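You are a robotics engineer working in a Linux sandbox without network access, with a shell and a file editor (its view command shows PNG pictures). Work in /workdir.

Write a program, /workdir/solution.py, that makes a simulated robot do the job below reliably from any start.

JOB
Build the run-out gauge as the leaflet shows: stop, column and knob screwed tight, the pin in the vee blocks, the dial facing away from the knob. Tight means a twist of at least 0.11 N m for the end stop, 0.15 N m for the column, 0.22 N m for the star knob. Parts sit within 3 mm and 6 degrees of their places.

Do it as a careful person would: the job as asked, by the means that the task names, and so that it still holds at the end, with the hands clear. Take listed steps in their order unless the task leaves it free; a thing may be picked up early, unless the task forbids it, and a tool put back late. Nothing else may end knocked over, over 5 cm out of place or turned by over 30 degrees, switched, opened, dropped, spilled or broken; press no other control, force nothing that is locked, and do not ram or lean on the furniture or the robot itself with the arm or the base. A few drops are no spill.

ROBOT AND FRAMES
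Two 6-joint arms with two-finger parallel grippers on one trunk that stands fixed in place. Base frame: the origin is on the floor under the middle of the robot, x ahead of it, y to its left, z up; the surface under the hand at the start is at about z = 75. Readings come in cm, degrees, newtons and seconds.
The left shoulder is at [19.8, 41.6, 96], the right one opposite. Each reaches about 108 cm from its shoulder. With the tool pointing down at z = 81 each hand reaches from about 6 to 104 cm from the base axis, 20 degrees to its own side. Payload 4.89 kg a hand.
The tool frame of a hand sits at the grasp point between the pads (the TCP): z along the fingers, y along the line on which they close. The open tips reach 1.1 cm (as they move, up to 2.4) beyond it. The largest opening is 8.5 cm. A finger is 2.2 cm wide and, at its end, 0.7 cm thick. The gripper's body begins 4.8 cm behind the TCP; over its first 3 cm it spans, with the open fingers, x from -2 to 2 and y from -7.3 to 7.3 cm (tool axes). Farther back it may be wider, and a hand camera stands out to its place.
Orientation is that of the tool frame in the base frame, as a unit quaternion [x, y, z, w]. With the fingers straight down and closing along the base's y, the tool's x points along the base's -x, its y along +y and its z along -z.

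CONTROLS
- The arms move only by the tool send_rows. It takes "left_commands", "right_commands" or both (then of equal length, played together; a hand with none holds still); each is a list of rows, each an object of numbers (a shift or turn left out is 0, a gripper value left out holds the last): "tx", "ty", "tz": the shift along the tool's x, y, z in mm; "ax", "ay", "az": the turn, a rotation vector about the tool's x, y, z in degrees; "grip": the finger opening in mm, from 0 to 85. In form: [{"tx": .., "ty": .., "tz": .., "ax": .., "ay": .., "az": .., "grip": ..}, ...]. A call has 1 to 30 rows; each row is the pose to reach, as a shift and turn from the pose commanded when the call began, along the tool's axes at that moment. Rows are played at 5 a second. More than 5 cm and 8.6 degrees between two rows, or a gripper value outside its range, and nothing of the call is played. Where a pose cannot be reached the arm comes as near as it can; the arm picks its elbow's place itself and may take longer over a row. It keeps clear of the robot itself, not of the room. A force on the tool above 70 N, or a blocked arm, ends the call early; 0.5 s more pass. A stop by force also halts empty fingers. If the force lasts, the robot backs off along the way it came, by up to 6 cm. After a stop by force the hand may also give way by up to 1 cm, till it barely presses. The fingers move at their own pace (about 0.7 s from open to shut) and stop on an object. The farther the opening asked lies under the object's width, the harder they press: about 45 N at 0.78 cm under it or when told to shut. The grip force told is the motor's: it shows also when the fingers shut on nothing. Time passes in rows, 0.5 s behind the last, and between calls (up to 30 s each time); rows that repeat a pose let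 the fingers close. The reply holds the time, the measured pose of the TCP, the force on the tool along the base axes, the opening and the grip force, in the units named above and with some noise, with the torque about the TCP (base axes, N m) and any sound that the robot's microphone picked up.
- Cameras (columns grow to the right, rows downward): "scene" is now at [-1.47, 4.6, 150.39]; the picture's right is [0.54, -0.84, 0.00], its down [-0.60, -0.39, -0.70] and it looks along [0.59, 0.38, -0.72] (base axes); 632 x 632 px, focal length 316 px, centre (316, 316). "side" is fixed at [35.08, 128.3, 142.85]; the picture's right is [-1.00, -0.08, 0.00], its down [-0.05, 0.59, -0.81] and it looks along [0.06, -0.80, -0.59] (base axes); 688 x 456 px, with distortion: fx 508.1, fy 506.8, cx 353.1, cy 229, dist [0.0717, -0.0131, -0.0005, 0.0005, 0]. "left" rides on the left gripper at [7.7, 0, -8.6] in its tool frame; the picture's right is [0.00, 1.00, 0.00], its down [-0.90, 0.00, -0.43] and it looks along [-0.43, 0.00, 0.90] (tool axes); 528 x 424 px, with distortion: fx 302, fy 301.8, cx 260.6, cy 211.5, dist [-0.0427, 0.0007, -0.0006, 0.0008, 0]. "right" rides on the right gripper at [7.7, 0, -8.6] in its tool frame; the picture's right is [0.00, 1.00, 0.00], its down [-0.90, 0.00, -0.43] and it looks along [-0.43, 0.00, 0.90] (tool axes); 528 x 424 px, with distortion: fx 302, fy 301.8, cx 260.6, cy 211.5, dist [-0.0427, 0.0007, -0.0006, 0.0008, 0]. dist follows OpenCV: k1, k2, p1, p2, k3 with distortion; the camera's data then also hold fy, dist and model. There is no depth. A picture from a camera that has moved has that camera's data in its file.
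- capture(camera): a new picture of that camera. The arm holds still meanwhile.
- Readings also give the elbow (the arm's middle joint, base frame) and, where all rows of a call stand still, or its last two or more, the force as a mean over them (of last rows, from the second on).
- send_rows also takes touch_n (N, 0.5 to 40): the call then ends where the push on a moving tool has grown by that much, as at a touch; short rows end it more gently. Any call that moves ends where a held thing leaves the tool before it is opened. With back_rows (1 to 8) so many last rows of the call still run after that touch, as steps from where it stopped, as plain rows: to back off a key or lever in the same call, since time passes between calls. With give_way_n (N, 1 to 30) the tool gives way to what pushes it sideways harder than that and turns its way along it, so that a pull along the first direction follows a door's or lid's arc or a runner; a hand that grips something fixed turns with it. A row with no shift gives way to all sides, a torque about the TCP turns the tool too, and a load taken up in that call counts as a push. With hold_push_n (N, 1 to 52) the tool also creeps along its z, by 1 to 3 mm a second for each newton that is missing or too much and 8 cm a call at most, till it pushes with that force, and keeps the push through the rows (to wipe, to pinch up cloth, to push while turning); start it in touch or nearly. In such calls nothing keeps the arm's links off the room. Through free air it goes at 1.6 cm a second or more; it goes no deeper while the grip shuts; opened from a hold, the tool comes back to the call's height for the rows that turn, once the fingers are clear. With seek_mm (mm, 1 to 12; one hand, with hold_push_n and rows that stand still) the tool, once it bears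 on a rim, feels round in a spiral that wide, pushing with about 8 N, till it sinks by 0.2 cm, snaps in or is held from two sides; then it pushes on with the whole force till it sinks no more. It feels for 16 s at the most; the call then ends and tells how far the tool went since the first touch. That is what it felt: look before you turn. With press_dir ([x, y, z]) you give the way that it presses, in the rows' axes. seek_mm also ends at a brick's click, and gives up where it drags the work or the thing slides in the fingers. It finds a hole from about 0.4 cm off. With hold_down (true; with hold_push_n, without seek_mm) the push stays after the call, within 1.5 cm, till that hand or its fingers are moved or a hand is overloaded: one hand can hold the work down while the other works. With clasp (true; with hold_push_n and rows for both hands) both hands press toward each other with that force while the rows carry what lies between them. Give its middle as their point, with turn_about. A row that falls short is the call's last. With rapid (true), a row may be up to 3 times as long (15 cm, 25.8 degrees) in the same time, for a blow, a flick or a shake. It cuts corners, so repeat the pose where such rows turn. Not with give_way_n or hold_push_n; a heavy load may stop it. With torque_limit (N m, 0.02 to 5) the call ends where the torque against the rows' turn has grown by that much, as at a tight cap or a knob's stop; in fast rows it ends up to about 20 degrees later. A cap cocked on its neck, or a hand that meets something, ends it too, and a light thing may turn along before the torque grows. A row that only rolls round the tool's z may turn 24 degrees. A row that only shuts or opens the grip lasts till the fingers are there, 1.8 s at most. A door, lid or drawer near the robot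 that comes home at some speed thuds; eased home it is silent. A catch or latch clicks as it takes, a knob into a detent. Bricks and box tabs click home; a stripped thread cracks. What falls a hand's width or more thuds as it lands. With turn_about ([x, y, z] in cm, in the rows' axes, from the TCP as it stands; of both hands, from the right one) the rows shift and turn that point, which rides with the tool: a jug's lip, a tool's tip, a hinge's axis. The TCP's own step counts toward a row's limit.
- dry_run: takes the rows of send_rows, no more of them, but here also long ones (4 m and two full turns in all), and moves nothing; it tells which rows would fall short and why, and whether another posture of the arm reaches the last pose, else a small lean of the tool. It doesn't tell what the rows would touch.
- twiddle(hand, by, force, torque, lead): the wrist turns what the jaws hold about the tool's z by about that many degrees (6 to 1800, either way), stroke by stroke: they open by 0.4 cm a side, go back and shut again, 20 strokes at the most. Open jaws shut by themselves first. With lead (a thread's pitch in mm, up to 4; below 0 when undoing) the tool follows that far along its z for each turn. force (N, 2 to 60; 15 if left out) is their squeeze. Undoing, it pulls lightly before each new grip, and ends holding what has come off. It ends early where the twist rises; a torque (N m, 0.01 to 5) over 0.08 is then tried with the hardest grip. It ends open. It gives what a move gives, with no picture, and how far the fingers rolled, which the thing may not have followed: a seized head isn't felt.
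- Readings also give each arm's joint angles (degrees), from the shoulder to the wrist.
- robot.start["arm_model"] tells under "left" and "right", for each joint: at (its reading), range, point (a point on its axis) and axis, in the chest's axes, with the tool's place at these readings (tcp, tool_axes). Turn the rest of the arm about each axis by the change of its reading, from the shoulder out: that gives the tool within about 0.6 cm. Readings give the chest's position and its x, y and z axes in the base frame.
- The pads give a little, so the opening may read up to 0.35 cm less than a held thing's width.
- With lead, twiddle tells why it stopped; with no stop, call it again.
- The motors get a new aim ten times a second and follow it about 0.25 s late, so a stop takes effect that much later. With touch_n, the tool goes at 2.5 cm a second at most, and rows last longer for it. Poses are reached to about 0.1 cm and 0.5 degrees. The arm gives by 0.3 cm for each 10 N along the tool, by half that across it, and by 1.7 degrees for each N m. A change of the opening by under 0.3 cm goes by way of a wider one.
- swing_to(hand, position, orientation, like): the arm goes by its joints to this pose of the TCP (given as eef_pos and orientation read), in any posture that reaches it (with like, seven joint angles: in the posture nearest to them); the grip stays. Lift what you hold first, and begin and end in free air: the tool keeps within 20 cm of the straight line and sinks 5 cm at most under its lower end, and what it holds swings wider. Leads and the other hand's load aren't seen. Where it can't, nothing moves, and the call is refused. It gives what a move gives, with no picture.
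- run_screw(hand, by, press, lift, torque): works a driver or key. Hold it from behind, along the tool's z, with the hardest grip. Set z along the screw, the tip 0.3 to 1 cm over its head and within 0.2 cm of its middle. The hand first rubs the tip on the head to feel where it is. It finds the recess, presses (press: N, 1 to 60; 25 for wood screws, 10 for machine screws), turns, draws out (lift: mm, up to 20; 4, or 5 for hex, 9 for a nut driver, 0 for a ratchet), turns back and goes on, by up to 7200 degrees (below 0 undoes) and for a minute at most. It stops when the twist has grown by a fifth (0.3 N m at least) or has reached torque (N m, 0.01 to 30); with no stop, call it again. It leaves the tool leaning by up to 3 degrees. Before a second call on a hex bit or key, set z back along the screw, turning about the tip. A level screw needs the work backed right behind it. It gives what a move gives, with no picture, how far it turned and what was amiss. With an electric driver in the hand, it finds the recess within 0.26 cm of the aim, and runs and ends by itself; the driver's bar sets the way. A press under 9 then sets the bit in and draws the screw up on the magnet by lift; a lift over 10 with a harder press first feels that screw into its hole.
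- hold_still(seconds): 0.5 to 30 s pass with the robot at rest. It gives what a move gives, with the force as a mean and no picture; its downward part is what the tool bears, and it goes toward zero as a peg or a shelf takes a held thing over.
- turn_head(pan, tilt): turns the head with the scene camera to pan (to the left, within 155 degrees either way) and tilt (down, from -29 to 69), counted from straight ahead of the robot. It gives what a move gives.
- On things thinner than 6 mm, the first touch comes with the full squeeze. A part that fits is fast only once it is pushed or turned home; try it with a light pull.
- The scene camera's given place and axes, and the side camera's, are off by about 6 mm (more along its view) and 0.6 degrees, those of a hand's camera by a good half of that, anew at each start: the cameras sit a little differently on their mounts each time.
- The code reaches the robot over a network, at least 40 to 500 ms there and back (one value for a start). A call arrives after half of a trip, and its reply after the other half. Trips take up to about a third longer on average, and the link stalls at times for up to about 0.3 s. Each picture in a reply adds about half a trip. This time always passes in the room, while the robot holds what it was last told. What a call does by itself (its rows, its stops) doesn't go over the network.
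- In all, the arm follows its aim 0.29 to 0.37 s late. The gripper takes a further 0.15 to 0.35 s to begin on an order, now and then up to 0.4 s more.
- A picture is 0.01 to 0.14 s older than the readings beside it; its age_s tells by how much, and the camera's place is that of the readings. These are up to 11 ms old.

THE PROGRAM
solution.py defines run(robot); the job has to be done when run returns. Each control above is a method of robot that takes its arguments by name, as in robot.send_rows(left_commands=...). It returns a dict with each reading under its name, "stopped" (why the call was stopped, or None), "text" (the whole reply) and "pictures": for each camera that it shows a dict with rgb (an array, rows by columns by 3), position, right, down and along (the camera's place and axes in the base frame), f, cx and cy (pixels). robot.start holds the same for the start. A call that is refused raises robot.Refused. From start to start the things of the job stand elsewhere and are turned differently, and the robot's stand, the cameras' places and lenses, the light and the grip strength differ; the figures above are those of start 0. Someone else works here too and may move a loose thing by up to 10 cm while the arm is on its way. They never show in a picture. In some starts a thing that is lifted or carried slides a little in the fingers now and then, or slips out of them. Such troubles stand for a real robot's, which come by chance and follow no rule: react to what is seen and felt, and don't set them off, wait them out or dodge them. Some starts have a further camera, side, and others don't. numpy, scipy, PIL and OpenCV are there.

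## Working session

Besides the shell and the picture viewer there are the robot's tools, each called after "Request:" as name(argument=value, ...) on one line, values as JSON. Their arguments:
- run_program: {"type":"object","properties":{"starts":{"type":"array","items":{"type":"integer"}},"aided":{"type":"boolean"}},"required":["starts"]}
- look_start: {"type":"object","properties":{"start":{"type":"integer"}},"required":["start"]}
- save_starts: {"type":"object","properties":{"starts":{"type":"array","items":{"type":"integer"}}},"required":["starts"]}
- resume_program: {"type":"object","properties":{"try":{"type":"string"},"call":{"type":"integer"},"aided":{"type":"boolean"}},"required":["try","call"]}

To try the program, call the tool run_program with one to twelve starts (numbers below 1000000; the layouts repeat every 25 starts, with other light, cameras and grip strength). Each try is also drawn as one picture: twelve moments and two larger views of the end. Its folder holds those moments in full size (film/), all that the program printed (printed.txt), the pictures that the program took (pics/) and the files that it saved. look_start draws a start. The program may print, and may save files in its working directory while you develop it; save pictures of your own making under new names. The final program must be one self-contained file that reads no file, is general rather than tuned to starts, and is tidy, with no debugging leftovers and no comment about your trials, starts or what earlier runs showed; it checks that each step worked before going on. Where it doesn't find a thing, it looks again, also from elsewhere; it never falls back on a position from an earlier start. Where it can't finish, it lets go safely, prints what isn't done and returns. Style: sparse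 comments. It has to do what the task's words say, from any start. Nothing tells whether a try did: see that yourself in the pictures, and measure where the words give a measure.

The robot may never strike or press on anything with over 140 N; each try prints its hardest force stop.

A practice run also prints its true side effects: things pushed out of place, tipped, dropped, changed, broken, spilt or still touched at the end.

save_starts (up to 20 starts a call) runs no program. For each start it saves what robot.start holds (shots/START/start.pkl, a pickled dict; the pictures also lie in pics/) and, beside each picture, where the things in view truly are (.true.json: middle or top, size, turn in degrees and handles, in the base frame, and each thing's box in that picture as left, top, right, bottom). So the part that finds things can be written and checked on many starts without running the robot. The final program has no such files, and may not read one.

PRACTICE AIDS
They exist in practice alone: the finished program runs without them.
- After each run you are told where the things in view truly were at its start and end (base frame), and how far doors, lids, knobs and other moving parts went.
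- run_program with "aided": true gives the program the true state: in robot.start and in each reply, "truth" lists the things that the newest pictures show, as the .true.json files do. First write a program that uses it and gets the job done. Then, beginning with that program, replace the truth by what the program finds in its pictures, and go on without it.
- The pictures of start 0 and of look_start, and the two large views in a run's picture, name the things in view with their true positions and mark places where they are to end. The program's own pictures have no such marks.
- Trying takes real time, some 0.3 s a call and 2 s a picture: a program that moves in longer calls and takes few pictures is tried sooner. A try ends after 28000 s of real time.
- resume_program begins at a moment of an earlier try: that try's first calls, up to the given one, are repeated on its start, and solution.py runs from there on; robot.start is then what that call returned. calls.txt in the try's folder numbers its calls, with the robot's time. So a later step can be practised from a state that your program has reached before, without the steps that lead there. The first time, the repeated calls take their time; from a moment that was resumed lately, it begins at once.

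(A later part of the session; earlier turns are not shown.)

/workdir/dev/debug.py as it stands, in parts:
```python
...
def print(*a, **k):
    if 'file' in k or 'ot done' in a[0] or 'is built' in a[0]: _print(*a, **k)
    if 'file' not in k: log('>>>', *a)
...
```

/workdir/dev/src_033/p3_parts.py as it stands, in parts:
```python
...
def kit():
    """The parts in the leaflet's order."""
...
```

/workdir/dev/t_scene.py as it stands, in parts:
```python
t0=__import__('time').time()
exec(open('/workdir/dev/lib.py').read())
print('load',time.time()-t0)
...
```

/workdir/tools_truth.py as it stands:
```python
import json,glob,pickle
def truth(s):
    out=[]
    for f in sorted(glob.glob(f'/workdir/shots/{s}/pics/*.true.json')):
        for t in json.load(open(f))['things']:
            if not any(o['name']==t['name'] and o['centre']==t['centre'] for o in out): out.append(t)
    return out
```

Request:
run_program(starts=[130,137,126,127,129,131,133,135,136,139,140,142])

```text
start 130: the program ran to its end; ended at 1180 s after 413 calls; force stops 0; side effects: none; picture: runs/033_start130/film.png
truly, at the start (base frame, cm): gauge base middle [58.6, 8.3, 76.8], turned -51.0 degrees; vee block middle [47.8, 24.5, 77.1], turned 2.0 degrees; vee block middle [42.2, 17.4, 77.1], turned -21.0 degrees; setting pin middle [52.4, 27.9, 75.6], turned 22.0 degrees; guide rod middle [58.7, -19.8, 79.6], turned -59.0 degrees; thick spacer middle [55.1, -6.9, 75.7], turned -60.0 degrees; thin spacer middle [36.9, -23.5, 75.5], turned 10.0 degrees; gauge arm middle [64.1, 36.7, 75.6], turned 165.0 degrees; washer middle [61.1, -24.0, 80.4], turned -59.0 degrees; stem bush middle [41.8, 2.7, 76.0], turned 128.0 degrees; dial indicator middle [45.9, -18.7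, 75.8], turned -8.0 degrees; end stop middle [36.4, 6.2, 77.1], turned 112.0 degrees; column middle [36.7, 19.8, 79.1], turned 88.0 degrees; star knob middle [45.4, -30.1, 76.3], turned 129.0 degrees; parts holder middle [61.5, -24.6, 77.6], turned -59.0 degrees; outer plate middle [66.0, 57.4, 77.0], turned 0.0 degrees
truly, at the end (base frame, cm): gauge base middle [58.6, 8.4, 76.8], turned -51.0 degrees; vee block middle [56.0, 4.0, 78.4], turned -50.0 degrees; vee block middle [53.8, 6.6, 78.4], turned -51.0 degrees; setting pin middle [54.9, 5.4, 80.5], turned -141.0 degrees; guide rod middle [63.3, 12.1, 80.6], turned -18.0 degrees; thick spacer middle [60.0, 9.4, 81.3], turned -42.0 degrees; thin spacer middle [60.0, 9.4, 82.5], turned 33.0 degrees; gauge arm middle [59.1, 8.8, 83.6], turned -51.0 degrees; washer middle [60.0, 9.5, 84.4], turned 52.0 degrees; stem bush middle [55.0, 5.4, 84.0], turned 135.0 degrees; dial indicator middle [55.0, 5.4, 85.7], turned -51.0 degrees; end stop middle [52.7, 8.0, 79.6], turned 121.0 degrees; column middle [60.0, 9.4, 81.7], turned 85.0 degrees; star knob middle [60.0, 9.4, 85.9], turned 124.0 degrees
The end stop is in place.
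The column is in place.
The guide rod is in place.
The vee block is in place.
The vee block is in place.
The setting pin is in place.
The thick spacer is in place.
The thin spacer is in place.
The gauge arm is in place.
The washer is in place.
The star knob is in place.
The stem bush is in place.
The dial indicator is in place.
The gauge is built.

start 137: the program ran to its end; ended at 1163 s after 446 calls; force stops 0; side effects: none; picture: runs/033_start137/film.png
truly, at the start (base frame, cm): gauge base middle [50.3, 42.3, 76.8], turned 40.0 degrees; vee block middle [38.7, 67.6, 77.1], turned -32.0 degrees; vee block middle [47.5, 76.7, 77.1], turned 26.0 degrees; setting pin middle [30.7, 66.4, 75.6], turned -12.0 degrees; guide rod middle [52.7, 12.7, 79.6], turned -88.0 degrees; thick spacer middle [35.9, 41.1, 75.7], turned 87.0 degrees; thin spacer middle [61.8, 2.8, 75.5], turned -180.0 degrees; gauge arm middle [60.0, 60.4, 75.6], turned -65.0 degrees; washer middle [52.9, 7.9, 80.4], turned -88.0 degrees; stem bush middle [59.4, 19.4, 76.0], turned 24.0 degrees; dial indicator middle [51.0, 21.6, 75.8], turned 63.0 degrees; end stop middle [36.0, 75.7, 77.1], turned -139.0 degrees; column middle [41.7, 20.8, 79.1], turned 86.0 degrees; star knob middle [32.2, 28.2, 76.3], turned 85.0 degrees; parts holder middle [52.9, 7.2, 77.6], turned -88.0 degrees; outer plate middle [56.0, 97.4, 77.0], turned 0.0 degrees
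truly, at the end (base frame, cm): gauge base middle [50.3, 42.3, 76.8], turned 40.0 degrees; vee block middle [52.1, 37.5, 78.4], turned 40.0 degrees; vee block middle [54.7, 39.7, 78.4], turned 40.0 degrees; setting pin middle [53.3, 38.6, 80.5], turned -50.0 degrees; guide rod middle [46.5, 47.0, 80.6], turned -54.0 degrees; thick spacer middle [49.2, 43.7, 81.3], turned 81.0 degrees; thin spacer middle [49.2, 43.7, 82.5], turned -133.0 degrees; gauge arm middle [49.9, 42.8, 83.6], turned 40.0 degrees; washer middle [49.2, 43.6, 84.4], turned -48.0 degrees; stem bush middle [53.4, 38.7, 84.0], turned 39.0 degrees; dial indicator middle [53.4, 38.7, 85.7], turned 39.0 degrees; end stop middle [50.7, 36.4, 79.6], turned -176.0 degrees; column middle [49.2, 43.6, 81.7], turned 114.0 degrees; star knob middle [49.2, 43.6, 85.9], turned 52.0 degrees
The end stop is in place.
The column is in place.
The guide rod is in place.
The vee block is in place.
The vee block is in place.
The setting pin is in place.
The thick spacer is in place.
With the thin spacer: the fingers shut on nothing.
The thin spacer is in place.
The gauge arm is in place.
The washer is in place.
The star knob is in place.
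The stem bush is in place.
The dial indicator is in place.
The gauge is built.

start 126: the program ran to its end; ended at 1124 s after 442 calls; force stops 0; side effects: none; picture: runs/033_start126/film.png
truly, at the start (base frame, cm): gauge base middle [39.7, 34.5, 76.8], turned -115.0 degrees; vee block middle [48.6, 68.1, 77.1], turned 31.0 degrees; vee block middle [36.8, 66.7, 77.1], turned 24.0 degrees; setting pin middle [43.6, 71.6, 75.6], turned -34.0 degrees; guide rod middle [54.6, 15.3, 79.6], turned -93.0 degrees; thick spacer middle [31.9, 18.6, 75.7], turned -5.0 degrees; thin spacer middle [61.1, -0.2, 75.5], turned 11.0 degrees; gauge arm middle [62.9, 55.8, 75.6], turned 56.0 degrees; washer middle [54.4, 10.5, 80.4], turned -93.0 degrees; stem bush middle [57.4, 22.2, 76.0], turned 36.0 degrees; dial indicator middle [42.2, 9.7, 75.8], turned 81.0 degrees; end stop middle [33.6, 51.3, 77.1], turned 111.0 degrees; column middle [55.4, 34.0, 79.1], turned -35.0 degrees; star knob middle [30.3, 12.9, 76.3], turned -134.0 degrees; parts holder middle [54.4, 9.8, 77.6], turned -93.0 degrees; leaflet middle [72.1, 27.7, 88.3], turned -91.0 degrees
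truly, at the end (base frame, cm): gauge base middle [39.7, 34.5, 76.8], turned -115.0 degrees; vee block middle [34.6, 35.0, 78.4], turned 65.0 degrees; vee block middle [36.1, 38.0, 78.4], turned 65.0 degrees; setting pin middle [35.4, 36.5, 80.5], turned -25.0 degrees; guide rod middle [45.1, 32.0, 80.5], turned -73.0 degrees; thick spacer middle [41.2, 33.8, 81.3], turned -2.0 degrees; thin spacer middle [41.2, 33.8, 82.5], turned 42.0 degrees; gauge arm middle [40.3, 34.3, 83.6], turned -115.0 degrees; washer middle [41.2, 33.8, 84.4], turned -68.0 degrees; stem bush middle [35.4, 36.5, 84.0], turned 60.0 degrees; dial indicator middle [35.4, 36.5, 85.7], turned -115.0 degrees; end stop middle [36.8, 39.7, 79.6], turned 102.0 degrees; column middle [41.2, 33.8, 81.7], turned -25.0 degrees; star knob middle [41.2, 33.8, 85.9], turned -144.0 degrees
The end stop is in place.
The column is in place.
The guide rod is in place.
The vee block is in place.
The vee block is in place.
The setting pin is in place.
The thick spacer is in place.
The thin spacer is in place.
The gauge arm is in place.
The washer is in place.
The star knob is in place.
The stem bush is in place.
The dial indicator is in place.
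The gauge is built.

start 127: the program ran to its end; ended at 1131 s after 421 calls; force stops 0; side effects: none; picture: runs/033_start127/film.png
truly, at the start (base frame, cm): gauge base middle [75.0, 9.2, 76.8], turned 65.0 degrees; vee block middle [68.7, 25.3, 77.1], turned -64.0 degrees; vee block middle [78.3, 38.1, 77.1], turned -20.0 degrees; setting pin middle [82.8, 29.9, 75.6], turned -63.0 degrees; guide rod middle [55.8, -15.0, 79.6], turned -124.0 degrees; thick spacer middle [49.3, 3.3, 75.7], turned 60.0 degrees; thin spacer middle [39.7, 7.1, 75.5], turned -100.0 degrees; gauge arm middle [91.6, 21.2, 75.6], turned 92.0 degrees; washer middle [53.1, -19.0, 80.4], turned -124.0 degrees; stem bush middle [59.0, 6.2, 76.0], turned 32.0 degrees; dial indicator middle [61.4, -2.2, 75.8], turned -90.0 degrees; end stop middle [61.1, 30.1, 77.1], turned -58.0 degrees; column middle [60.4, 22.2, 79.1], turned -31.0 degrees; star knob middle [64.8, -11.3, 76.3], turned -59.0 degrees; parts holder middle [52.7, -19.6, 77.6], turned -124.0 degrees; leaflet middle [92.8, -10.8, 88.3], turned -122.0 degrees
truly, at the end (base frame, cm): gauge base middle [75.0, 9.2, 76.8], turned 65.0 degrees; vee block middle [78.6, 5.6, 78.4], turned -116.0 degrees; vee block middle [80.1, 8.7, 78.4], turned 64.0 degrees; setting pin middle [79.4, 7.2, 80.5], turned 154.0 degrees; guide rod middle [69.6, 11.8, 80.5], turned -104.0 degrees; thick spacer middle [73.5, 10.0, 81.3], turned 81.0 degrees; thin spacer middle [73.5, 10.0, 82.5], turned -82.0 degrees; gauge arm middle [74.5, 9.5, 83.6], turned 64.0 degrees; washer middle [73.5, 10.0, 84.4], turned -98.0 degrees; stem bush middle [79.3, 7.2, 84.0], turned 40.0 degrees; dial indicator middle [79.3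, 7.2, 85.7], turned 65.0 degrees; end stop middle [77.9, 4.0, 79.6], turned -69.0 degrees; column middle [73.5, 10.0, 81.7], turned -39.0 degrees; star knob middle [73.5, 10.0, 85.9], turned -73.0 degrees
The end stop is in place.
The column is in place.
The guide rod is in place.
The vee block is in place.
The vee block is in place.
The setting pin is in place.
The thick spacer is in place.
The thin spacer is in place.
The gauge arm is in place.
The washer is in place.
The star knob is in place.
The stem bush is in place.
The dial indicator is in place.
The gauge is built.

start 129: the program ran to its end; ended at 1179 s after 447 calls; force stops 0; side effects: none; picture: runs/033_start129/film.png
truly, at the start (base frame, cm): gauge base middle [39.7, 46.4, 76.8], turned -95.0 degrees; vee block middle [35.8, 78.7, 77.1], turned 9.0 degrees; vee block middle [23.6, 75.8, 77.1], turned 0.0 degrees; setting pin middle [45.3, 75.2, 75.6], turned -16.0 degrees; guide rod middle [45.2, 25.5, 79.6], turned -86.0 degrees; thick spacer middle [28.6, 26.5, 75.7], turned 72.0 degrees; thin spacer middle [61.0, 24.8, 75.5], turned -33.0 degrees; gauge arm middle [59.3, 75.7, 75.6], turned -119.0 degrees; washer middle [45.6, 20.7, 80.4], turned -86.0 degrees; stem bush middle [55.5, 27.8, 76.0], turned -77.0 degrees; dial indicator middle [29.7, 18.5, 75.8], turned 118.0 degrees; end stop middle [26.3, 57.1, 77.1], turned 155.0 degrees; column middle [47.8, 64.1, 79.1], turned 12.0 degrees; star knob middle [26.1, 47.4, 76.3], turned 17.0 degrees; parts holder middle [45.6, 20.0, 77.6], turned -86.0 degrees; outer plate middle [51.0, 107.4, 77.0], turned 0.0 degrees
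truly, at the end (base frame, cm): gauge base middle [39.7, 46.4, 76.8], turned -95.0 degrees; vee block middle [35.1, 48.6, 78.4], turned 84.0 degrees; vee block middle [34.8, 45.2, 78.4], turned -96.0 degrees; setting pin middle [34.9, 46.8, 80.5], turned -6.0 degrees; guide rod middle [45.7, 45.8, 80.5], turned -46.0 degrees; thick spacer middle [41.4, 46.2, 81.3], turned 97.0 degrees; thin spacer middle [41.4, 46.2, 82.5], turned -11.0 degrees; gauge arm middle [40.4, 46.3, 83.6], turned -95.0 degrees; washer middle [41.5, 46.2, 84.4], turned -48.0 degrees; stem bush middle [35.0, 46.9, 84.0], turned -35.0 degrees; dial indicator middle [35.0, 46.9, 85.7], turned -95.0 degrees; end stop middle [35.3, 50.3, 79.6], turned 131.0 degrees; column middle [41.4, 46.2, 81.7], turned -6.0 degrees; star knob middle [41.4, 46.2, 85.9], turned -35.0 degrees
The end stop is in place.
The column is in place.
With the guide rod: stopped in row 8 (left hand): the held thing left the tool; the commanded pose is now the measured one.
The guide rod is in place.
The vee block is in place.
The vee block is in place.
The setting pin is in place.
The thick spacer is in place.
The thin spacer is in place.
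The gauge arm is in place.
The washer is in place.
The star knob is in place.
The stem bush is in place.
The dial indicator is in place.
The gauge is built.

start 131: the program ran to its end; ended at 1247 s after 472 calls; force stops 0; side effects: none; picture: runs/033_start131/film.png
truly, at the start (base frame, cm): gauge base middle [70.2, -9.4, 76.8], turned -141.0 degrees; vee block middle [82.2, 19.5, 77.1], turned -83.0 degrees; vee block middle [79.8, 12.7, 77.1], turned -37.0 degrees; setting pin middle [90.6, 8.0, 75.6], turned -84.0 degrees; guide rod middle [51.6, -25.7, 79.6], turned -125.0 degrees; thick spacer middle [41.1, -5.0, 75.7], turned -102.0 degrees; thin spacer middle [57.1, -18.7, 75.5], turned 132.0 degrees; gauge arm middle [76.4, 25.0, 75.6], turned 135.0 degrees; washer middle [48.8, -29.6, 80.4], turned -125.0 degrees; stem bush middle [64.4, -27.6, 76.0], turned 18.0 degrees; dial indicator middle [40.3, -22.1, 75.8], turned -49.0 degrees; end stop middle [62.2, 9.3, 77.1], turned -175.0 degrees; column middle [97.7, 19.2, 79.1], turned -111.0 degrees; star knob middle [69.3, 10.2, 76.3], turned 24.0 degrees; parts holder middle [48.4, -30.2, 77.6], turned -125.0 degrees; leaflet middle [95.0, -17.5, 88.3], turned -131.0 degrees
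truly, at the end (base frame, cm): gauge base middle [70.2, -9.4, 76.8], turned -141.0 degrees; vee block middle [68.6, -4.6, 78.4], turned -142.0 degrees; vee block middle [65.9, -6.7, 78.4], turned 38.0 degrees; setting pin middle [67.2, -5.6, 80.5], turned -52.0 degrees; guide rod middle [74.0, -14.1, 80.6], turned -108.0 degrees; thick spacer middle [71.3, -10.7, 81.3], turned -91.0 degrees; thin spacer middle [71.3, -10.7, 82.5], turned 89.0 degrees; gauge arm middle [70.6, -9.9, 83.6], turned -140.0 degrees; washer middle [71.2, -10.7, 84.4], turned -111.0 degrees; stem bush middle [67.2, -5.7, 84.0], turned 143.0 degrees; dial indicator middle [67.2, -5.7, 85.7], turned -141.0 degrees; end stop middle [70.0, -3.5, 79.6], turned -179.0 degrees; column middle [71.3, -10.7, 81.7], turned -126.0 degrees; star knob middle [71.3, -10.7, 85.9], turned -37.0 degrees
The end stop is in place.
The column is in place.
The guide rod is in place.
The vee block is in place.
The vee block is in place.
The setting pin is in place.
The thick spacer is in place.
The thin spacer is in place.
The gauge arm is in place.
The washer is in place.
The star knob is in place.
With the stem bush: the fingers shut on nothing.
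The stem bush is in place.
The dial indicator is in place.
The gauge is built.

start 133: the program ran to its end; ended at 1434 s after 501 calls; force stops 0; side effects: none; picture: runs/033_start133/film.png
truly, at the start (base frame, cm): gauge base middle [53.5, 45.6, 76.8], turned 93.0 degrees; vee block middle [52.8, 69.8, 77.1], turned 9.0 degrees; vee block middle [43.2, 69.7, 77.1], turned 15.0 degrees; setting pin middle [41.4, 58.9, 75.6], turned 16.0 degrees; guide rod middle [52.3, 14.7, 79.6], turned -88.0 degrees; thick spacer middle [41.3, 36.8, 75.7], turned -146.0 degrees; thin spacer middle [40.2, 47.7, 75.5], turned 89.0 degrees; gauge arm middle [56.5, 81.1, 75.6], turned -92.0 degrees; washer middle [52.4, 9.9, 80.4], turned -88.0 degrees; stem bush middle [45.4, 1.0, 76.0], turned 85.0 degrees; dial indicator middle [72.1, 18.0, 76.1], turned -56.0 degrees; end stop middle [56.9, 58.9, 77.1], turned -164.0 degrees; column middle [62.2, 60.4, 79.1], turned -146.0 degrees; star knob middle [57.8, 25.1, 76.3], turned -5.0 degrees; parts holder middle [52.5, 9.2, 77.6], turned -88.0 degrees; leaflet middle [76.3, 37.7, 88.3], turned -88.0 degrees
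truly, at the end (base frame, cm): gauge base middle [53.5, 45.6, 76.8], turned 93.0 degrees; vee block middle [58.2, 47.5, 78.4], turned 93.0 degrees; vee block middle [58.4, 44.1, 78.4], turned -87.0 degrees; setting pin middle [58.3, 45.7, 80.5], turned 3.0 degrees; guide rod middle [47.5, 45.3, 80.5], turned -41.0 degrees; thick spacer middle [51.8, 45.5, 81.3], turned -128.0 degrees; thin spacer middle [51.8, 45.5, 82.5], turned 75.0 degrees; gauge arm middle [52.9, 45.5, 83.6], turned 93.0 degrees; washer middle [51.8, 45.5, 84.4], turned -55.0 degrees; stem bush middle [58.3, 45.9, 84.0], turned 127.0 degrees; dial indicator middle [58.3, 45.9, 85.7], turned 92.0 degrees; end stop middle [58.4, 42.3, 79.6], turned 176.0 degrees; column middle [51.8, 45.5, 81.7], turned 146.0 degrees; star knob middle [51.8, 45.5, 85.9], turned 169.0 degrees
The end stop is in place.
The column is in place.
The guide rod is in place.
The vee block is in place.
The vee block is in place.
The setting pin is in place.
The thick spacer is in place.
The thin spacer is in place.
The gauge arm is in place.
The washer is in place.
The star knob is in place.
The stem bush is in place.
The dial indicator is in place.
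The gauge is built.

start 135: the program ran to its end; ended at 1264 s after 433 calls; force stops 0; side effects: none; picture: runs/033_start135/film.png
truly, at the start (base frame, cm): gauge base middle [48.2, 43.3, 76.8], turned 146.0 degrees; vee block middle [34.8, 58.7, 77.1], turned 30.0 degrees; vee block middle [40.4, 66.7, 77.1], turned 30.0 degrees; setting pin middle [44.9, 59.8, 75.6], turned 28.0 degrees; guide rod middle [59.6, 13.3, 79.6], turned -93.0 degrees; thick spacer middle [75.4, 4.8, 75.7], turned 138.0 degrees; thin spacer middle [50.8, 15.8, 75.5], turned -109.0 degrees; gauge arm middle [57.7, 69.8, 75.6], turned 131.0 degrees; washer middle [59.3, 8.5, 80.4], turned -93.0 degrees; stem bush middle [47.2, 21.9, 76.0], turned 31.0 degrees; dial indicator middle [49.2, -2.4, 75.8], turned -37.0 degrees; end stop middle [36.0, 66.9, 77.1], turned 7.0 degrees; column middle [62.0, 22.9, 79.1], turned -99.0 degrees; star knob middle [54.3, 21.2, 76.3], turned -18.0 degrees; parts holder middle [59.2, 7.8, 77.6], turned -93.0 degrees
truly, at the end (base frame, cm): gauge base middle [48.2, 43.3, 76.8], turned 146.0 degrees; vee block middle [52.3, 46.4, 78.4], turned -34.0 degrees; vee block middle [49.5, 48.3, 78.4], turned -34.0 degrees; setting pin middle [50.8, 47.4, 80.5], turned 56.0 degrees; guide rod middle [44.8, 38.4, 80.6], turned -68.0 degrees; thick spacer middle [47.2, 41.9, 81.3], turned 168.0 degrees; thin spacer middle [47.2, 41.9, 82.5], turned -82.0 degrees; gauge arm middle [47.8, 42.8, 83.6], turned 146.0 degrees; washer middle [47.1, 41.9, 84.4], turned -63.0 degrees; stem bush middle [50.8, 47.3, 84.0], turned 57.0 degrees; dial indicator middle [50.9, 47.4, 85.7], turned 146.0 degrees; end stop middle [53.7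, 45.4, 79.6], turned -18.0 degrees; column middle [47.2, 41.9, 81.7], turned -78.0 degrees; star knob middle [47.2, 41.9, 85.9], turned -37.0 degrees
The end stop is in place.
The column is in place.
The guide rod is in place.
The vee block is in place.
The vee block is in place.
The setting pin is in place.
The thick spacer is in place.
The thin spacer is in place.
With the gauge arm: the fingers met something.
The gauge arm is in place.
The washer is in place.
The star knob is in place.
The stem bush is in place.
The dial indicator is in place.
The gauge is built.

start 136: the program ran to its end; ended at 1172 s after 433 calls; force stops 0; side effects: none; picture: runs/033_start136/film.png
truly, at the start (base frame, cm): gauge base middle [67.8, -4.3, 76.8], turned -162.0 degrees; vee block middle [80.7, 6.9, 77.1], turned -40.0 degrees; vee block middle [85.5, 20.8, 77.1], turned -9.0 degrees; setting pin middle [76.2, 8.1, 75.6], turned -54.0 degrees; guide rod middle [57.7, -27.3, 79.6], turned -129.0 degrees; thick spacer middle [39.2, -17.9, 75.7], turned -10.0 degrees; thin spacer middle [63.5, -40.3, 75.5], turned -38.0 degrees; gauge arm middle [96.3, 1.4, 75.6], turned 132.0 degrees; washer middle [54.7, -31.0, 80.4], turned -129.0 degrees; stem bush middle [47.3, -24.2, 76.0], turned 19.0 degrees; dial indicator middle [69.1, -28.2, 75.8], turned -131.0 degrees; end stop middle [51.8, -18.2, 77.1], turned 135.0 degrees; column middle [83.9, -13.4, 79.1], turned -175.0 degrees; star knob middle [55.8, -13.5, 76.3], turned -8.0 degrees; parts holder middle [54.2, -31.6, 77.6], turned -129.0 degrees
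truly, at the end (base frame, cm): gauge base middle [67.8, -4.3, 76.8], turned -162.0 degrees; vee block middle [67.9, 0.8, 78.4], turned 18.0 degrees; vee block middle [64.7, -0.3, 78.4], turned -162.0 degrees; setting pin middle [66.4, 0.3, 80.5], turned 108.0 degrees; guide rod middle [69.7, -10.0, 80.5], turned -120.0 degrees; thick spacer middle [68.3, -5.9, 81.3], turned 9.0 degrees; thin spacer middle [68.3, -5.9, 82.5], turned -5.0 degrees; gauge arm middle [68.0, -4.9, 83.6], turned -162.0 degrees; washer middle [68.3, -5.9, 84.4], turned -88.0 degrees; stem bush middle [66.3, 0.3, 84.0], turned 34.0 degrees; dial indicator middle [66.4, 0.3, 85.7], turned -162.0 degrees; end stop middle [69.6, 1.3, 79.6], turned 142.0 degrees; column middle [68.4, -5.9, 81.7], turned 168.0 degrees; star knob middle [68.4, -5.9, 85.9], turned -48.0 degrees
The end stop is in place.
The column is in place.
The guide rod is in place.
The vee block is in place.
The vee block is in place.
The setting pin is in place.
The thick spacer is in place.
The thin spacer is in place.
The gauge arm is in place.
The washer is in place.
The star knob is in place.
The stem bush is in place.
The dial indicator is in place.
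The gauge is built.

start 139: the program ran to its end; ended at 1107 s after 405 calls; force stops 0; side effects: none; picture: runs/033_start139/film.png
truly, at the start (base frame, cm): gauge base middle [73.0, 0.2, 76.8], turned 72.0 degrees; vee block middle [63.9, 20.5, 77.1], turned -78.0 degrees; vee block middle [72.1, 33.6, 77.1], turned -40.0 degrees; setting pin middle [83.8, 28.6, 75.6], turned -75.0 degrees; guide rod middle [56.9, -22.6, 79.6], turned -137.0 degrees; thick spacer middle [44.0, 1.2, 75.7], turned -168.0 degrees; thin spacer middle [38.6, -27.8, 75.5], turned -16.0 degrees; gauge arm middle [91.2, 15.2, 75.6], turned 150.0 degrees; washer middle [53.3, -25.9, 80.4], turned -137.0 degrees; stem bush middle [47.1, -17.3, 76.0], turned -49.0 degrees; dial indicator middle [58.2, -7.5, 75.8], turned 120.0 degrees; end stop middle [81.9, 15.8, 77.1], turned -124.0 degrees; column middle [60.6, 13.8, 79.1], turned -84.0 degrees; star knob middle [54.3, -3.1, 76.3], turned -81.0 degrees; parts holder middle [52.8, -26.3, 77.6], turned -137.0 degrees; leaflet middle [96.2, -11.1, 88.3], turned -132.0 degrees
truly, at the end (base frame, cm): gauge base middle [73.0, 0.2, 76.8], turned 72.0 degrees; vee block middle [78.1, 0.3, 78.4], turned -109.0 degrees; vee block middle [77.0, -3.0, 78.4], turned -109.0 degrees; setting pin middle [77.5, -1.4, 80.5], turned 161.0 degrees; guide rod middle [67.3, 2.1, 80.6], turned -120.0 degrees; thick spacer middle [71.3, 0.7, 81.3], turned -141.0 degrees; thin spacer middle [71.4, 0.7, 82.5], turned 18.0 degrees; gauge arm middle [72.4, 0.4, 83.6], turned 72.0 degrees; washer middle [71.3, 0.7, 84.4], turned -110.0 degrees; stem bush middle [77.5, -1.3, 84.0], turned -39.0 degrees; dial indicator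 middle [77.5, -1.3, 85.7], turned 72.0 degrees; end stop middle [76.4, -4.7, 79.6], turned -124.0 degrees; column middle [71.3, 0.7, 81.7], turned -63.0 degrees; star knob middle [71.4, 0.7, 85.9], turned -119.0 degrees
The end stop is in place.
The column is in place.
The guide rod is in place.
The vee block is in place.
The vee block is in place.
The setting pin is in place.
The thick spacer is in place.
The thin spacer is in place.
The gauge arm is in place.
The washer is in place.
The star knob is in place.
The stem bush is in place.
The dial indicator is in place.
The gauge is built.

start 140: the program ran to its end; ended at 1265 s after 473 calls; force stops 0; side effects: none; picture: runs/033_start140/film.png
truly, at the start (base frame, cm): gauge base middle [50.1, 37.8, 76.8], turned 117.0 degrees; vee block middle [31.0, 56.7, 77.1], turned 6.0 degrees; vee block middle [28.3, 66.9, 77.1], turned 23.0 degrees; setting pin middle [38.3, 59.1, 75.6], turned 20.0 degrees; guide rod middle [51.8, 16.5, 79.6], turned -107.0 degrees; thick spacer middle [60.6, 18.1, 75.7], turned 113.0 degrees; thin spacer middle [29.2, 14.8, 75.5], turned 101.0 degrees; gauge arm middle [51.9, 75.2, 75.6], turned 30.0 degrees; washer middle [50.5, 11.9, 80.4], turned -107.0 degrees; stem bush middle [29.9, 9.8, 76.0], turned -158.0 degrees; dial indicator middle [38.1, 14.2, 75.8], turned 18.0 degrees; end stop middle [51.5, 59.7, 77.1], turned 58.0 degrees; column middle [39.6, 79.8, 79.1], turned 74.0 degrees; star knob middle [28.7, 35.4, 76.3], turned 112.0 degrees; parts holder middle [50.3, 11.2, 77.6], turned -107.0 degrees; leaflet middle [75.6, 28.7, 88.3], turned -92.0 degrees
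truly, at the end (base frame, cm): gauge base middle [50.1, 37.8, 76.8], turned 117.0 degrees; vee block middle [55.1, 38.5, 78.4], turned -63.0 degrees; vee block middle [53.6, 41.5, 78.4], turned 117.0 degrees; setting pin middle [54.3, 40.0, 80.5], turned 27.0 degrees; guide rod middle [44.7, 35.1, 80.5], turned -74.0 degrees; thick spacer middle [48.5, 37.0, 81.3], turned 136.0 degrees; thin spacer middle [48.6, 37.0, 82.5], turned 144.0 degrees; gauge arm middle [49.6, 37.6, 83.6], turned 118.0 degrees; washer middle [48.5, 37.0, 84.4], turned -79.0 degrees; stem bush middle [54.3, 40.0, 84.0], turned -124.0 degrees; dial indicator middle [54.3, 40.0, 85.7], turned 117.0 degrees; end stop middle [55.9, 36.9, 79.6], turned 44.0 degrees; column middle [48.6, 37.0, 81.7], turned 42.0 degrees; star knob middle [48.6, 37.0, 85.9], turned 56.0 degrees
The end stop is in place.
The column is in place.
The guide rod is in place.
The vee block is in place.
The vee block is in place.
The setting pin is in place.
The thick spacer is in place.
The thin spacer is in place.
With the gauge arm: the fingers shut on nothing.
The gauge arm is in place.
The washer is in place.
The star knob is in place.
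The stem bush is in place.
The dial indicator is in place.
The gauge is built.

start 142: the program ran to its end; ended at 1155 s after 444 calls; force stops 0; side effects: none; picture: runs/033_start142/film.png
truly, at the start (base frame, cm): gauge base middle [75.4, 1.2, 76.8], turned -147.0 degrees; vee block middle [79.3, 24.4, 77.1], turned -49.0 degrees; vee block middle [87.9, 27.5, 77.1], turned -29.0 degrees; setting pin middle [73.4, 18.3, 75.6], turned -58.0 degrees; guide rod middle [54.4, -23.2, 79.6], turned -125.0 degrees; thick spacer middle [70.0, -16.3, 75.7], turned 38.0 degrees; thin spacer middle [49.5, -14.0, 75.5], turned -46.0 degrees; gauge arm middle [96.7, 12.4, 75.6], turned 82.0 degrees; washer middle [51.6, -27.1, 80.4], turned -125.0 degrees; stem bush middle [64.4, -18.6, 76.0], turned -39.0 degrees; dial indicator middle [55.4, -3.8, 75.8], turned 138.0 degrees; end stop middle [59.2, 10.7, 77.1], turned -37.0 degrees; column middle [63.7, 12.9, 79.1], turned -40.0 degrees; star knob middle [49.1, 0.8, 76.3], turned -124.0 degrees; parts holder middle [51.2, -27.7, 77.6], turned -125.0 degrees; leaflet middle [88.5, -24.0, 88.3], turned -128.0 degrees
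truly, at the end (base frame, cm): gauge base middle [75.4, 1.2, 76.8], turned -147.0 degrees; vee block middle [71.4, 4.4, 78.4], turned -148.0 degrees; vee block middle [74.3, 6.2, 78.4], turned 32.0 degrees; setting pin middle [72.9, 5.3, 80.5], turned 122.0 degrees; guide rod middle [78.6, -3.8, 80.5], turned -114.0 degrees; thick spacer middle [76.3, -0.2, 81.3], turned 41.0 degrees; thin spacer middle [76.4, -0.2, 82.5], turned -28.0 degrees; gauge arm middle [75.8, 0.8, 83.6], turned -149.0 degrees; washer middle [76.3, -0.2, 84.4], turned -102.0 degrees; stem bush middle [73.0, 5.3, 84.0], turned -26.0 degrees; dial indicator middle [73.0, 5.3, 85.7], turned -148.0 degrees; end stop middle [75.8, 7.2, 79.6], turned -42.0 degrees; column middle [76.4, -0.2, 81.7], turned -56.0 degrees; star knob middle [76.4, -0.2, 85.9], turned -166.0 degrees
The end stop is in place.
The column is in place.
The guide rod is in place.
The vee block is in place.
The vee block is in place.
The setting pin is in place.
The thick spacer is in place.
The thin spacer is in place.
The gauge arm is in place.
The washer is in place.
The star knob is in place.
The stem bush is in place.
The dial indicator is in place.
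The gauge is built.
```

```bash
cd /workdir; ls runs/033_start142; grep -i twiddle runs/033_start142/calls.txt | cut -c1-260 | head; cat > /tmp/end.txt <<'EOF'
130: 58.6 8.4 -51 | 56.0 4.0 -50; 53.8 6.6 -51; 54.9 5.4 -141; 63.3 12.1 0; 60.0 9.4 0; 60.0 9.4 0; 59.1 8.8 -51; 60.0 9.5 0; 55.0 5.4 0; 55.0 5.4 -51; 52.7 8.0 0; 60.0 9.4 0; 60.0 9.4 0
137: 50.3 42.3 40 | 52.1 37.5 40; 54.7 39.7 40; 53.3 38.6 -50; 46.5 47.0 0; 49.2 43.7 0; 49.2 43.7 0; 49.9 42.8 40; 49.2 43.6 0; 53.4 38.7 0; 53.4 38.7 39; 50.7 36.4 0; 49.2 43.6 0; 49.2 43.6 0
126: 39.7 34.5 -115 | 34.6 35.0 65; 36.1 38.0 65; 35.4 36.5 -25; 45.1 32.0 0; 41.2 33.8 0; 41.2 33.8 0; 40.3 34.3 -115; 41.2 33.8 0; 35.4 36.5 0; 35.4 36.5 -115; 36.8 39.7 0; 41.2 33.8 0; 41.2 33.8 0
127: 75.0 9.2 65 | 78.6 5.6 -116; 80.1 8.7 64; 79.4 7.2 154; 69.6 11.8 0; 73.5 10.0 0; 73.5 10.0 0; 74.5 9.5 64; 73.5 10.0 0; 79.3 7.2 0; 79.3 7.2 65; 77.9 4.0 0; 73.5 10.0 0; 73.5 10.0 0
129: 39.7 46.4 -95 | 35.1 48.6 84; 34.8 45.2 -96; 34.9 46.8 -6; 45.7 45.8 0; 41.4 46.2 0; 41.4 46.2 0; 40.4 46.3 -95; 41.5 46.2 0; 35.0 46.9 0; 35.0 46.9 -95; 35.3 50.3 0; 41.4 46.2 0; 41.4 46.2 0
131: 70.2 -9.4 -141 | 68.6 -4.6 -142; 65.9 -6.7 38; 67.2 -5.6 -52; 74.0 -14.1 0; 71.3 -10.7 0; 71.3 -10.7 0; 70.6 -9.9 -140; 71.2 -10.7 0; 67.2 -5.7 0; 67.2 -5.7 -141; 70.0 -3.5 0; 71.3 -10.7 0; 71.3 -10.7 0
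133: 53.5 45.6 93 | 58.2 47.5 93; 58.4 44.1 -87; 58.3 45.7 3; 47.5 45.3 0; 51.8 45.5 0; 51.8 45.5 0; 52.9 45.5 93; 51.8 45.5 0; 58.3 45.9 0; 58.3 45.9 92; 58.4 42.3 0; 51.8 45.5 0; 51.8 45.5 0
135: 48.2 43.3 146 | 52.3 46.4 -34; 49.5 48.3 -34; 50.8 47.4 56; 44.8 38.4 0; 47.2 41.9 0; 47.2 41.9 0; 47.8 42.8 146; 47.1 41.9 0; 50.8 47.3 0; 50.9 47.4 146; 53.7 45.4 0; 47.2 41.9 0; 47.2 41.9 0
136: 67.8 -4.3 -162 | 67.9 0.8 18; 64.7 -0.3 -162; 66.4 0.3 108; 69.7 -10.0 0; 68.3 -5.9 0; 68.3 -5.9 0; 68.0 -4.9 -162; 68.3 -5.9 0; 66.3 0.3 0; 66.4 0.3 -162; 69.6 1.3 0; 68.4 -5.9 0; 68.4 -5.9 0
139: 73.0 0.2 72 | 78.1 0.3 -109; 77.0 -3.0 -109; 77.5 -1.4 161; 67.3 2.1 0; 71.3 0.7 0; 71.4 0.7 0; 72.4 0.4 72; 71.3 0.7 0; 77.5 -1.3 0; 77.5 -1.3 72; 76.4 -4.7 0; 71.3 0.7 0; 71.4 0.7 0
140: 50.1 37.8 117 | 55.1 38.5 -63; 53.6 41.5 117; 54.3 40.0 27; 44.7 35.1 0; 48.5 37.0 0; 48.6 37.0 0; 49.6 37.6 118; 48.5 37.0 0; 54.3 40.0 0; 54.3 40.0 117; 55.9 36.9 0; 48.6 37.0 0; 48.6 37.0 0
142: 75.4 1.2 -147 | 71.4 4.4 -148; 74.3 6.2 32; 72.9 5.3 122; 78.6 -3.8 0; 76.3 -0.2 0; 76.4 -0.2 0; 75.8 0.8 -149; 76.3 -0.2 0; 73.0 5.3 0; 73.0 5.3 -148; 75.8 7.2 0; 76.4 -0.2 0; 76.4 -0.2 0
EOF
cat > /tmp/chk.py <<'EOF'
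import numpy as np,sys
nom=[(1.7,-4.8),(1.7,-4.8),(0,-4.8),(0,6.0),(0,1.7),(0,1.7),(0,.65),(0,1.7),(0,-4.8),(0,-4.8),(-3.35,-4.8),(0,1.7),(0,1.7)]
names='vee vee pin rod thick thin arm washer bush dial stop column knob'.split()
for l in open(sys.argv[1]):
    s,r=l.split(':'); b,r=r.split('|'); bx,by,a=map(float,b.split()); P=np.array([list(map(float,p.split())) for p in r.split(';')])
    c,sn=np.cos(np.radians(a)),np.sin(np.radians(a)); L=(P[:,:2]-[bx,by])@np.array([[c,-sn],[sn,c]]); L[:2,0]=abs(L[:2,0])
    e=np.linalg.norm(L-nom,axis=1); w=lambda d,p:abs((d+p/2)%p-p/2)
    print(s,'worst %.1f mm (%s)'%(10*e.max(),names[e.argmax()]),'turns: vees',w(P[0,2]-a,180),w(P[1,2]-a,180),'pin',w(P[2,2]-a-90,180),'arm',w(P[6,2]-a,360),'dial',w(P[9,2]-a,360))
EOF
python3 /tmp/chk.py /tmp/end.txt
```

```text
calls.txt
film
film.png
pics
printed.txt
solution.py
88 232.1 s twiddle
89 276.6 s twiddle
109 371.5 s twiddle
110 416.9 s twiddle
364 911.0 s twiddle
365 977.2 s twiddle
366 1014.1 s twiddle
130 worst 1.3 mm (bush) turns: vees 1.0 0.0 pin 0.0 arm 0.0 dial 0.0
137 worst 1.4 mm (stop) turns: vees 0.0 0.0 pin 0.0 arm 0.0 dial 1.0
126 worst 1.4 mm (stop) turns: vees 0.0 0.0 pin 0.0 arm 0.0 dial 0.0
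127 worst 1.4 mm (stop) turns: vees 1.0 1.0 pin 1.0 arm 1.0 dial 0.0
129 worst 1.7 mm (stop) turns: vees 1.0 1.0 pin 1.0 arm 0.0 dial 0.0
131 worst 2.3 mm (stop) turns: vees 1.0 1.0 pin 1.0 arm 1.0 dial 0.0
133 worst 2.2 mm (stop) turns: vees 0.0 0.0 pin 0.0 arm 0.0 dial 1.0
135 worst 1.5 mm (washer) turns: vees 0.0 0.0 pin 0.0 arm 0.0 dial 0.0
136 worst 1.0 mm (stop) turns: vees 0.0 0.0 pin 0.0 arm 0.0 dial 0.0
139 worst 2.6 mm (stop) turns: vees 1.0 1.0 pin 1.0 arm 0.0 dial 0.0
140 worst 1.2 mm (arm) turns: vees 0.0 0.0 pin 0.0 arm 1.0 dial 0.0
142 worst 2.5 mm (stop) turns: vees 1.0 1.0 pin 1.0 arm 2.0 dial 1.0
```

View /workdir/runs/033_start129/film.png

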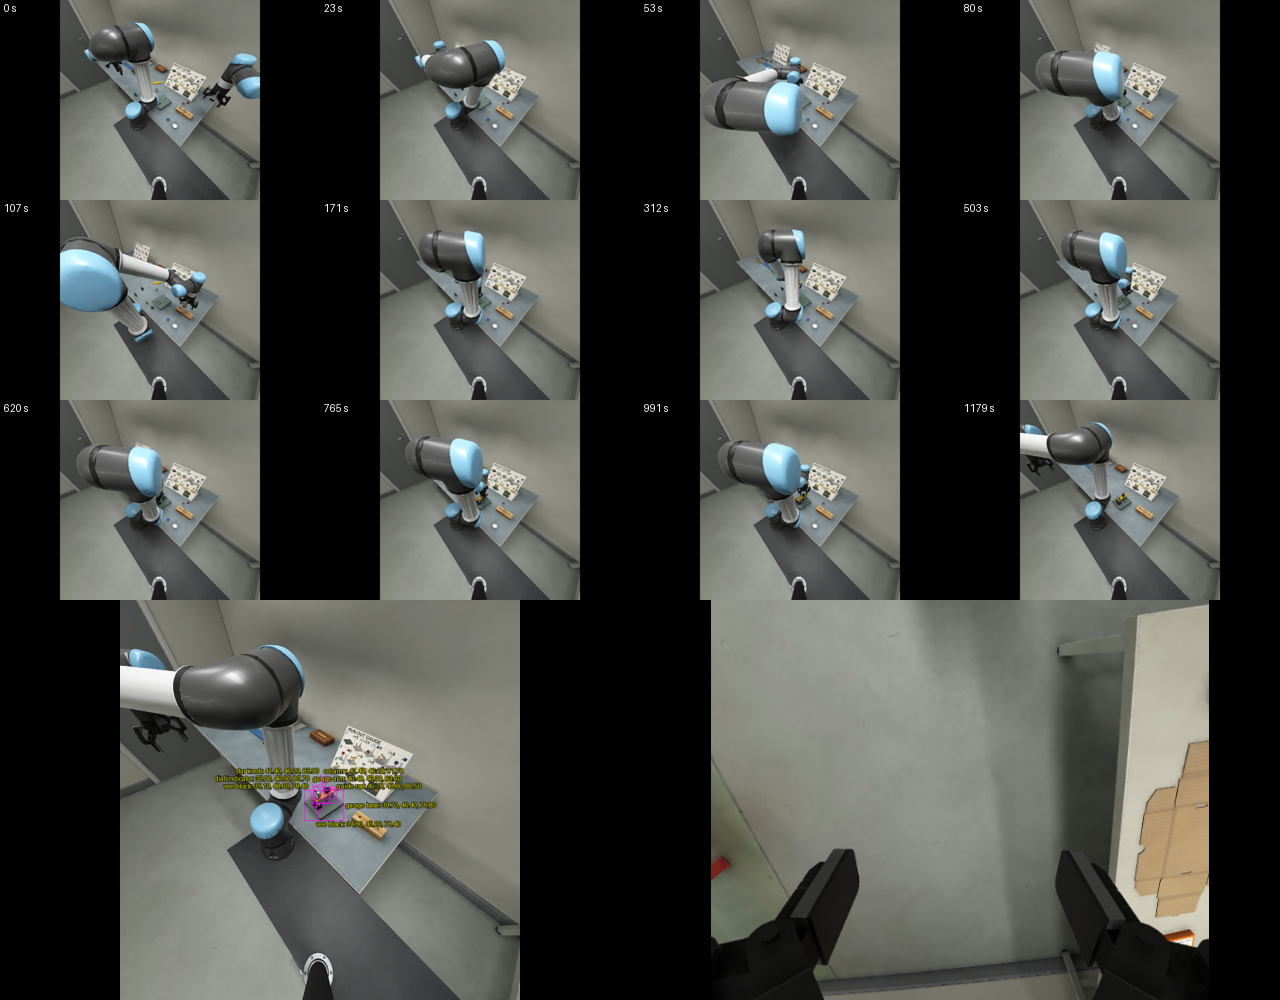

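```bash
cd /workdir; cat > /tmp/k.py <<'EOF'
exec(open('/workdir/dev/lib.py').read())
for p in kit(): print(p.name, p.seat[:3,3], p.thread and (p.thread.needed,p.thread.aim))
import os
ims=[]
for d in sorted(glob.glob('/workdir/runs/033_start*')):
    fs=sorted(glob.glob(d+'/pics/*_left.png')+glob.glob(d+'/pics/*_right.png'),key=lambda f:int(os.path.basename(f).split('_')[0]))
    im=cv2.imread(fs[-2])[::-1,::-1][60:400,90:430].copy(); cv2.putText(im,d[-3:],(5,22),0,.8,(0,255,255),2); ims.append(im)
cv2.imwrite('/workdir/pics/ends033.png',np.vstack([np.hstack(ims[k:k+4]) for k in (0,4,8)]))
EOF
python3 /tmp/k.py
```

```text
end stop [-3.45 -4.8   2.5 ] (0.11, 0.18)
column [0.  1.7 2.5] (0.15, 0.4)
guide rod [0.  6.  1.3] None
vee block [-1.7 -4.8  1.3] None
vee block [ 1.7 -4.8  1.3] None
setting pin [ 0.   -4.8   5.55] None
thick spacer [0.  1.7 5.6] None
thin spacer [0.  1.7 7. ] None
gauge arm [0.  0.6 8. ] None
washer [0.  1.7 9.2] None
star knob [0.  1.7 9.6] (0.22, 0.35)
stem bush [ 0.  -4.8  8. ] None
dial indicator [ 0.  -4.  12.4] None
```

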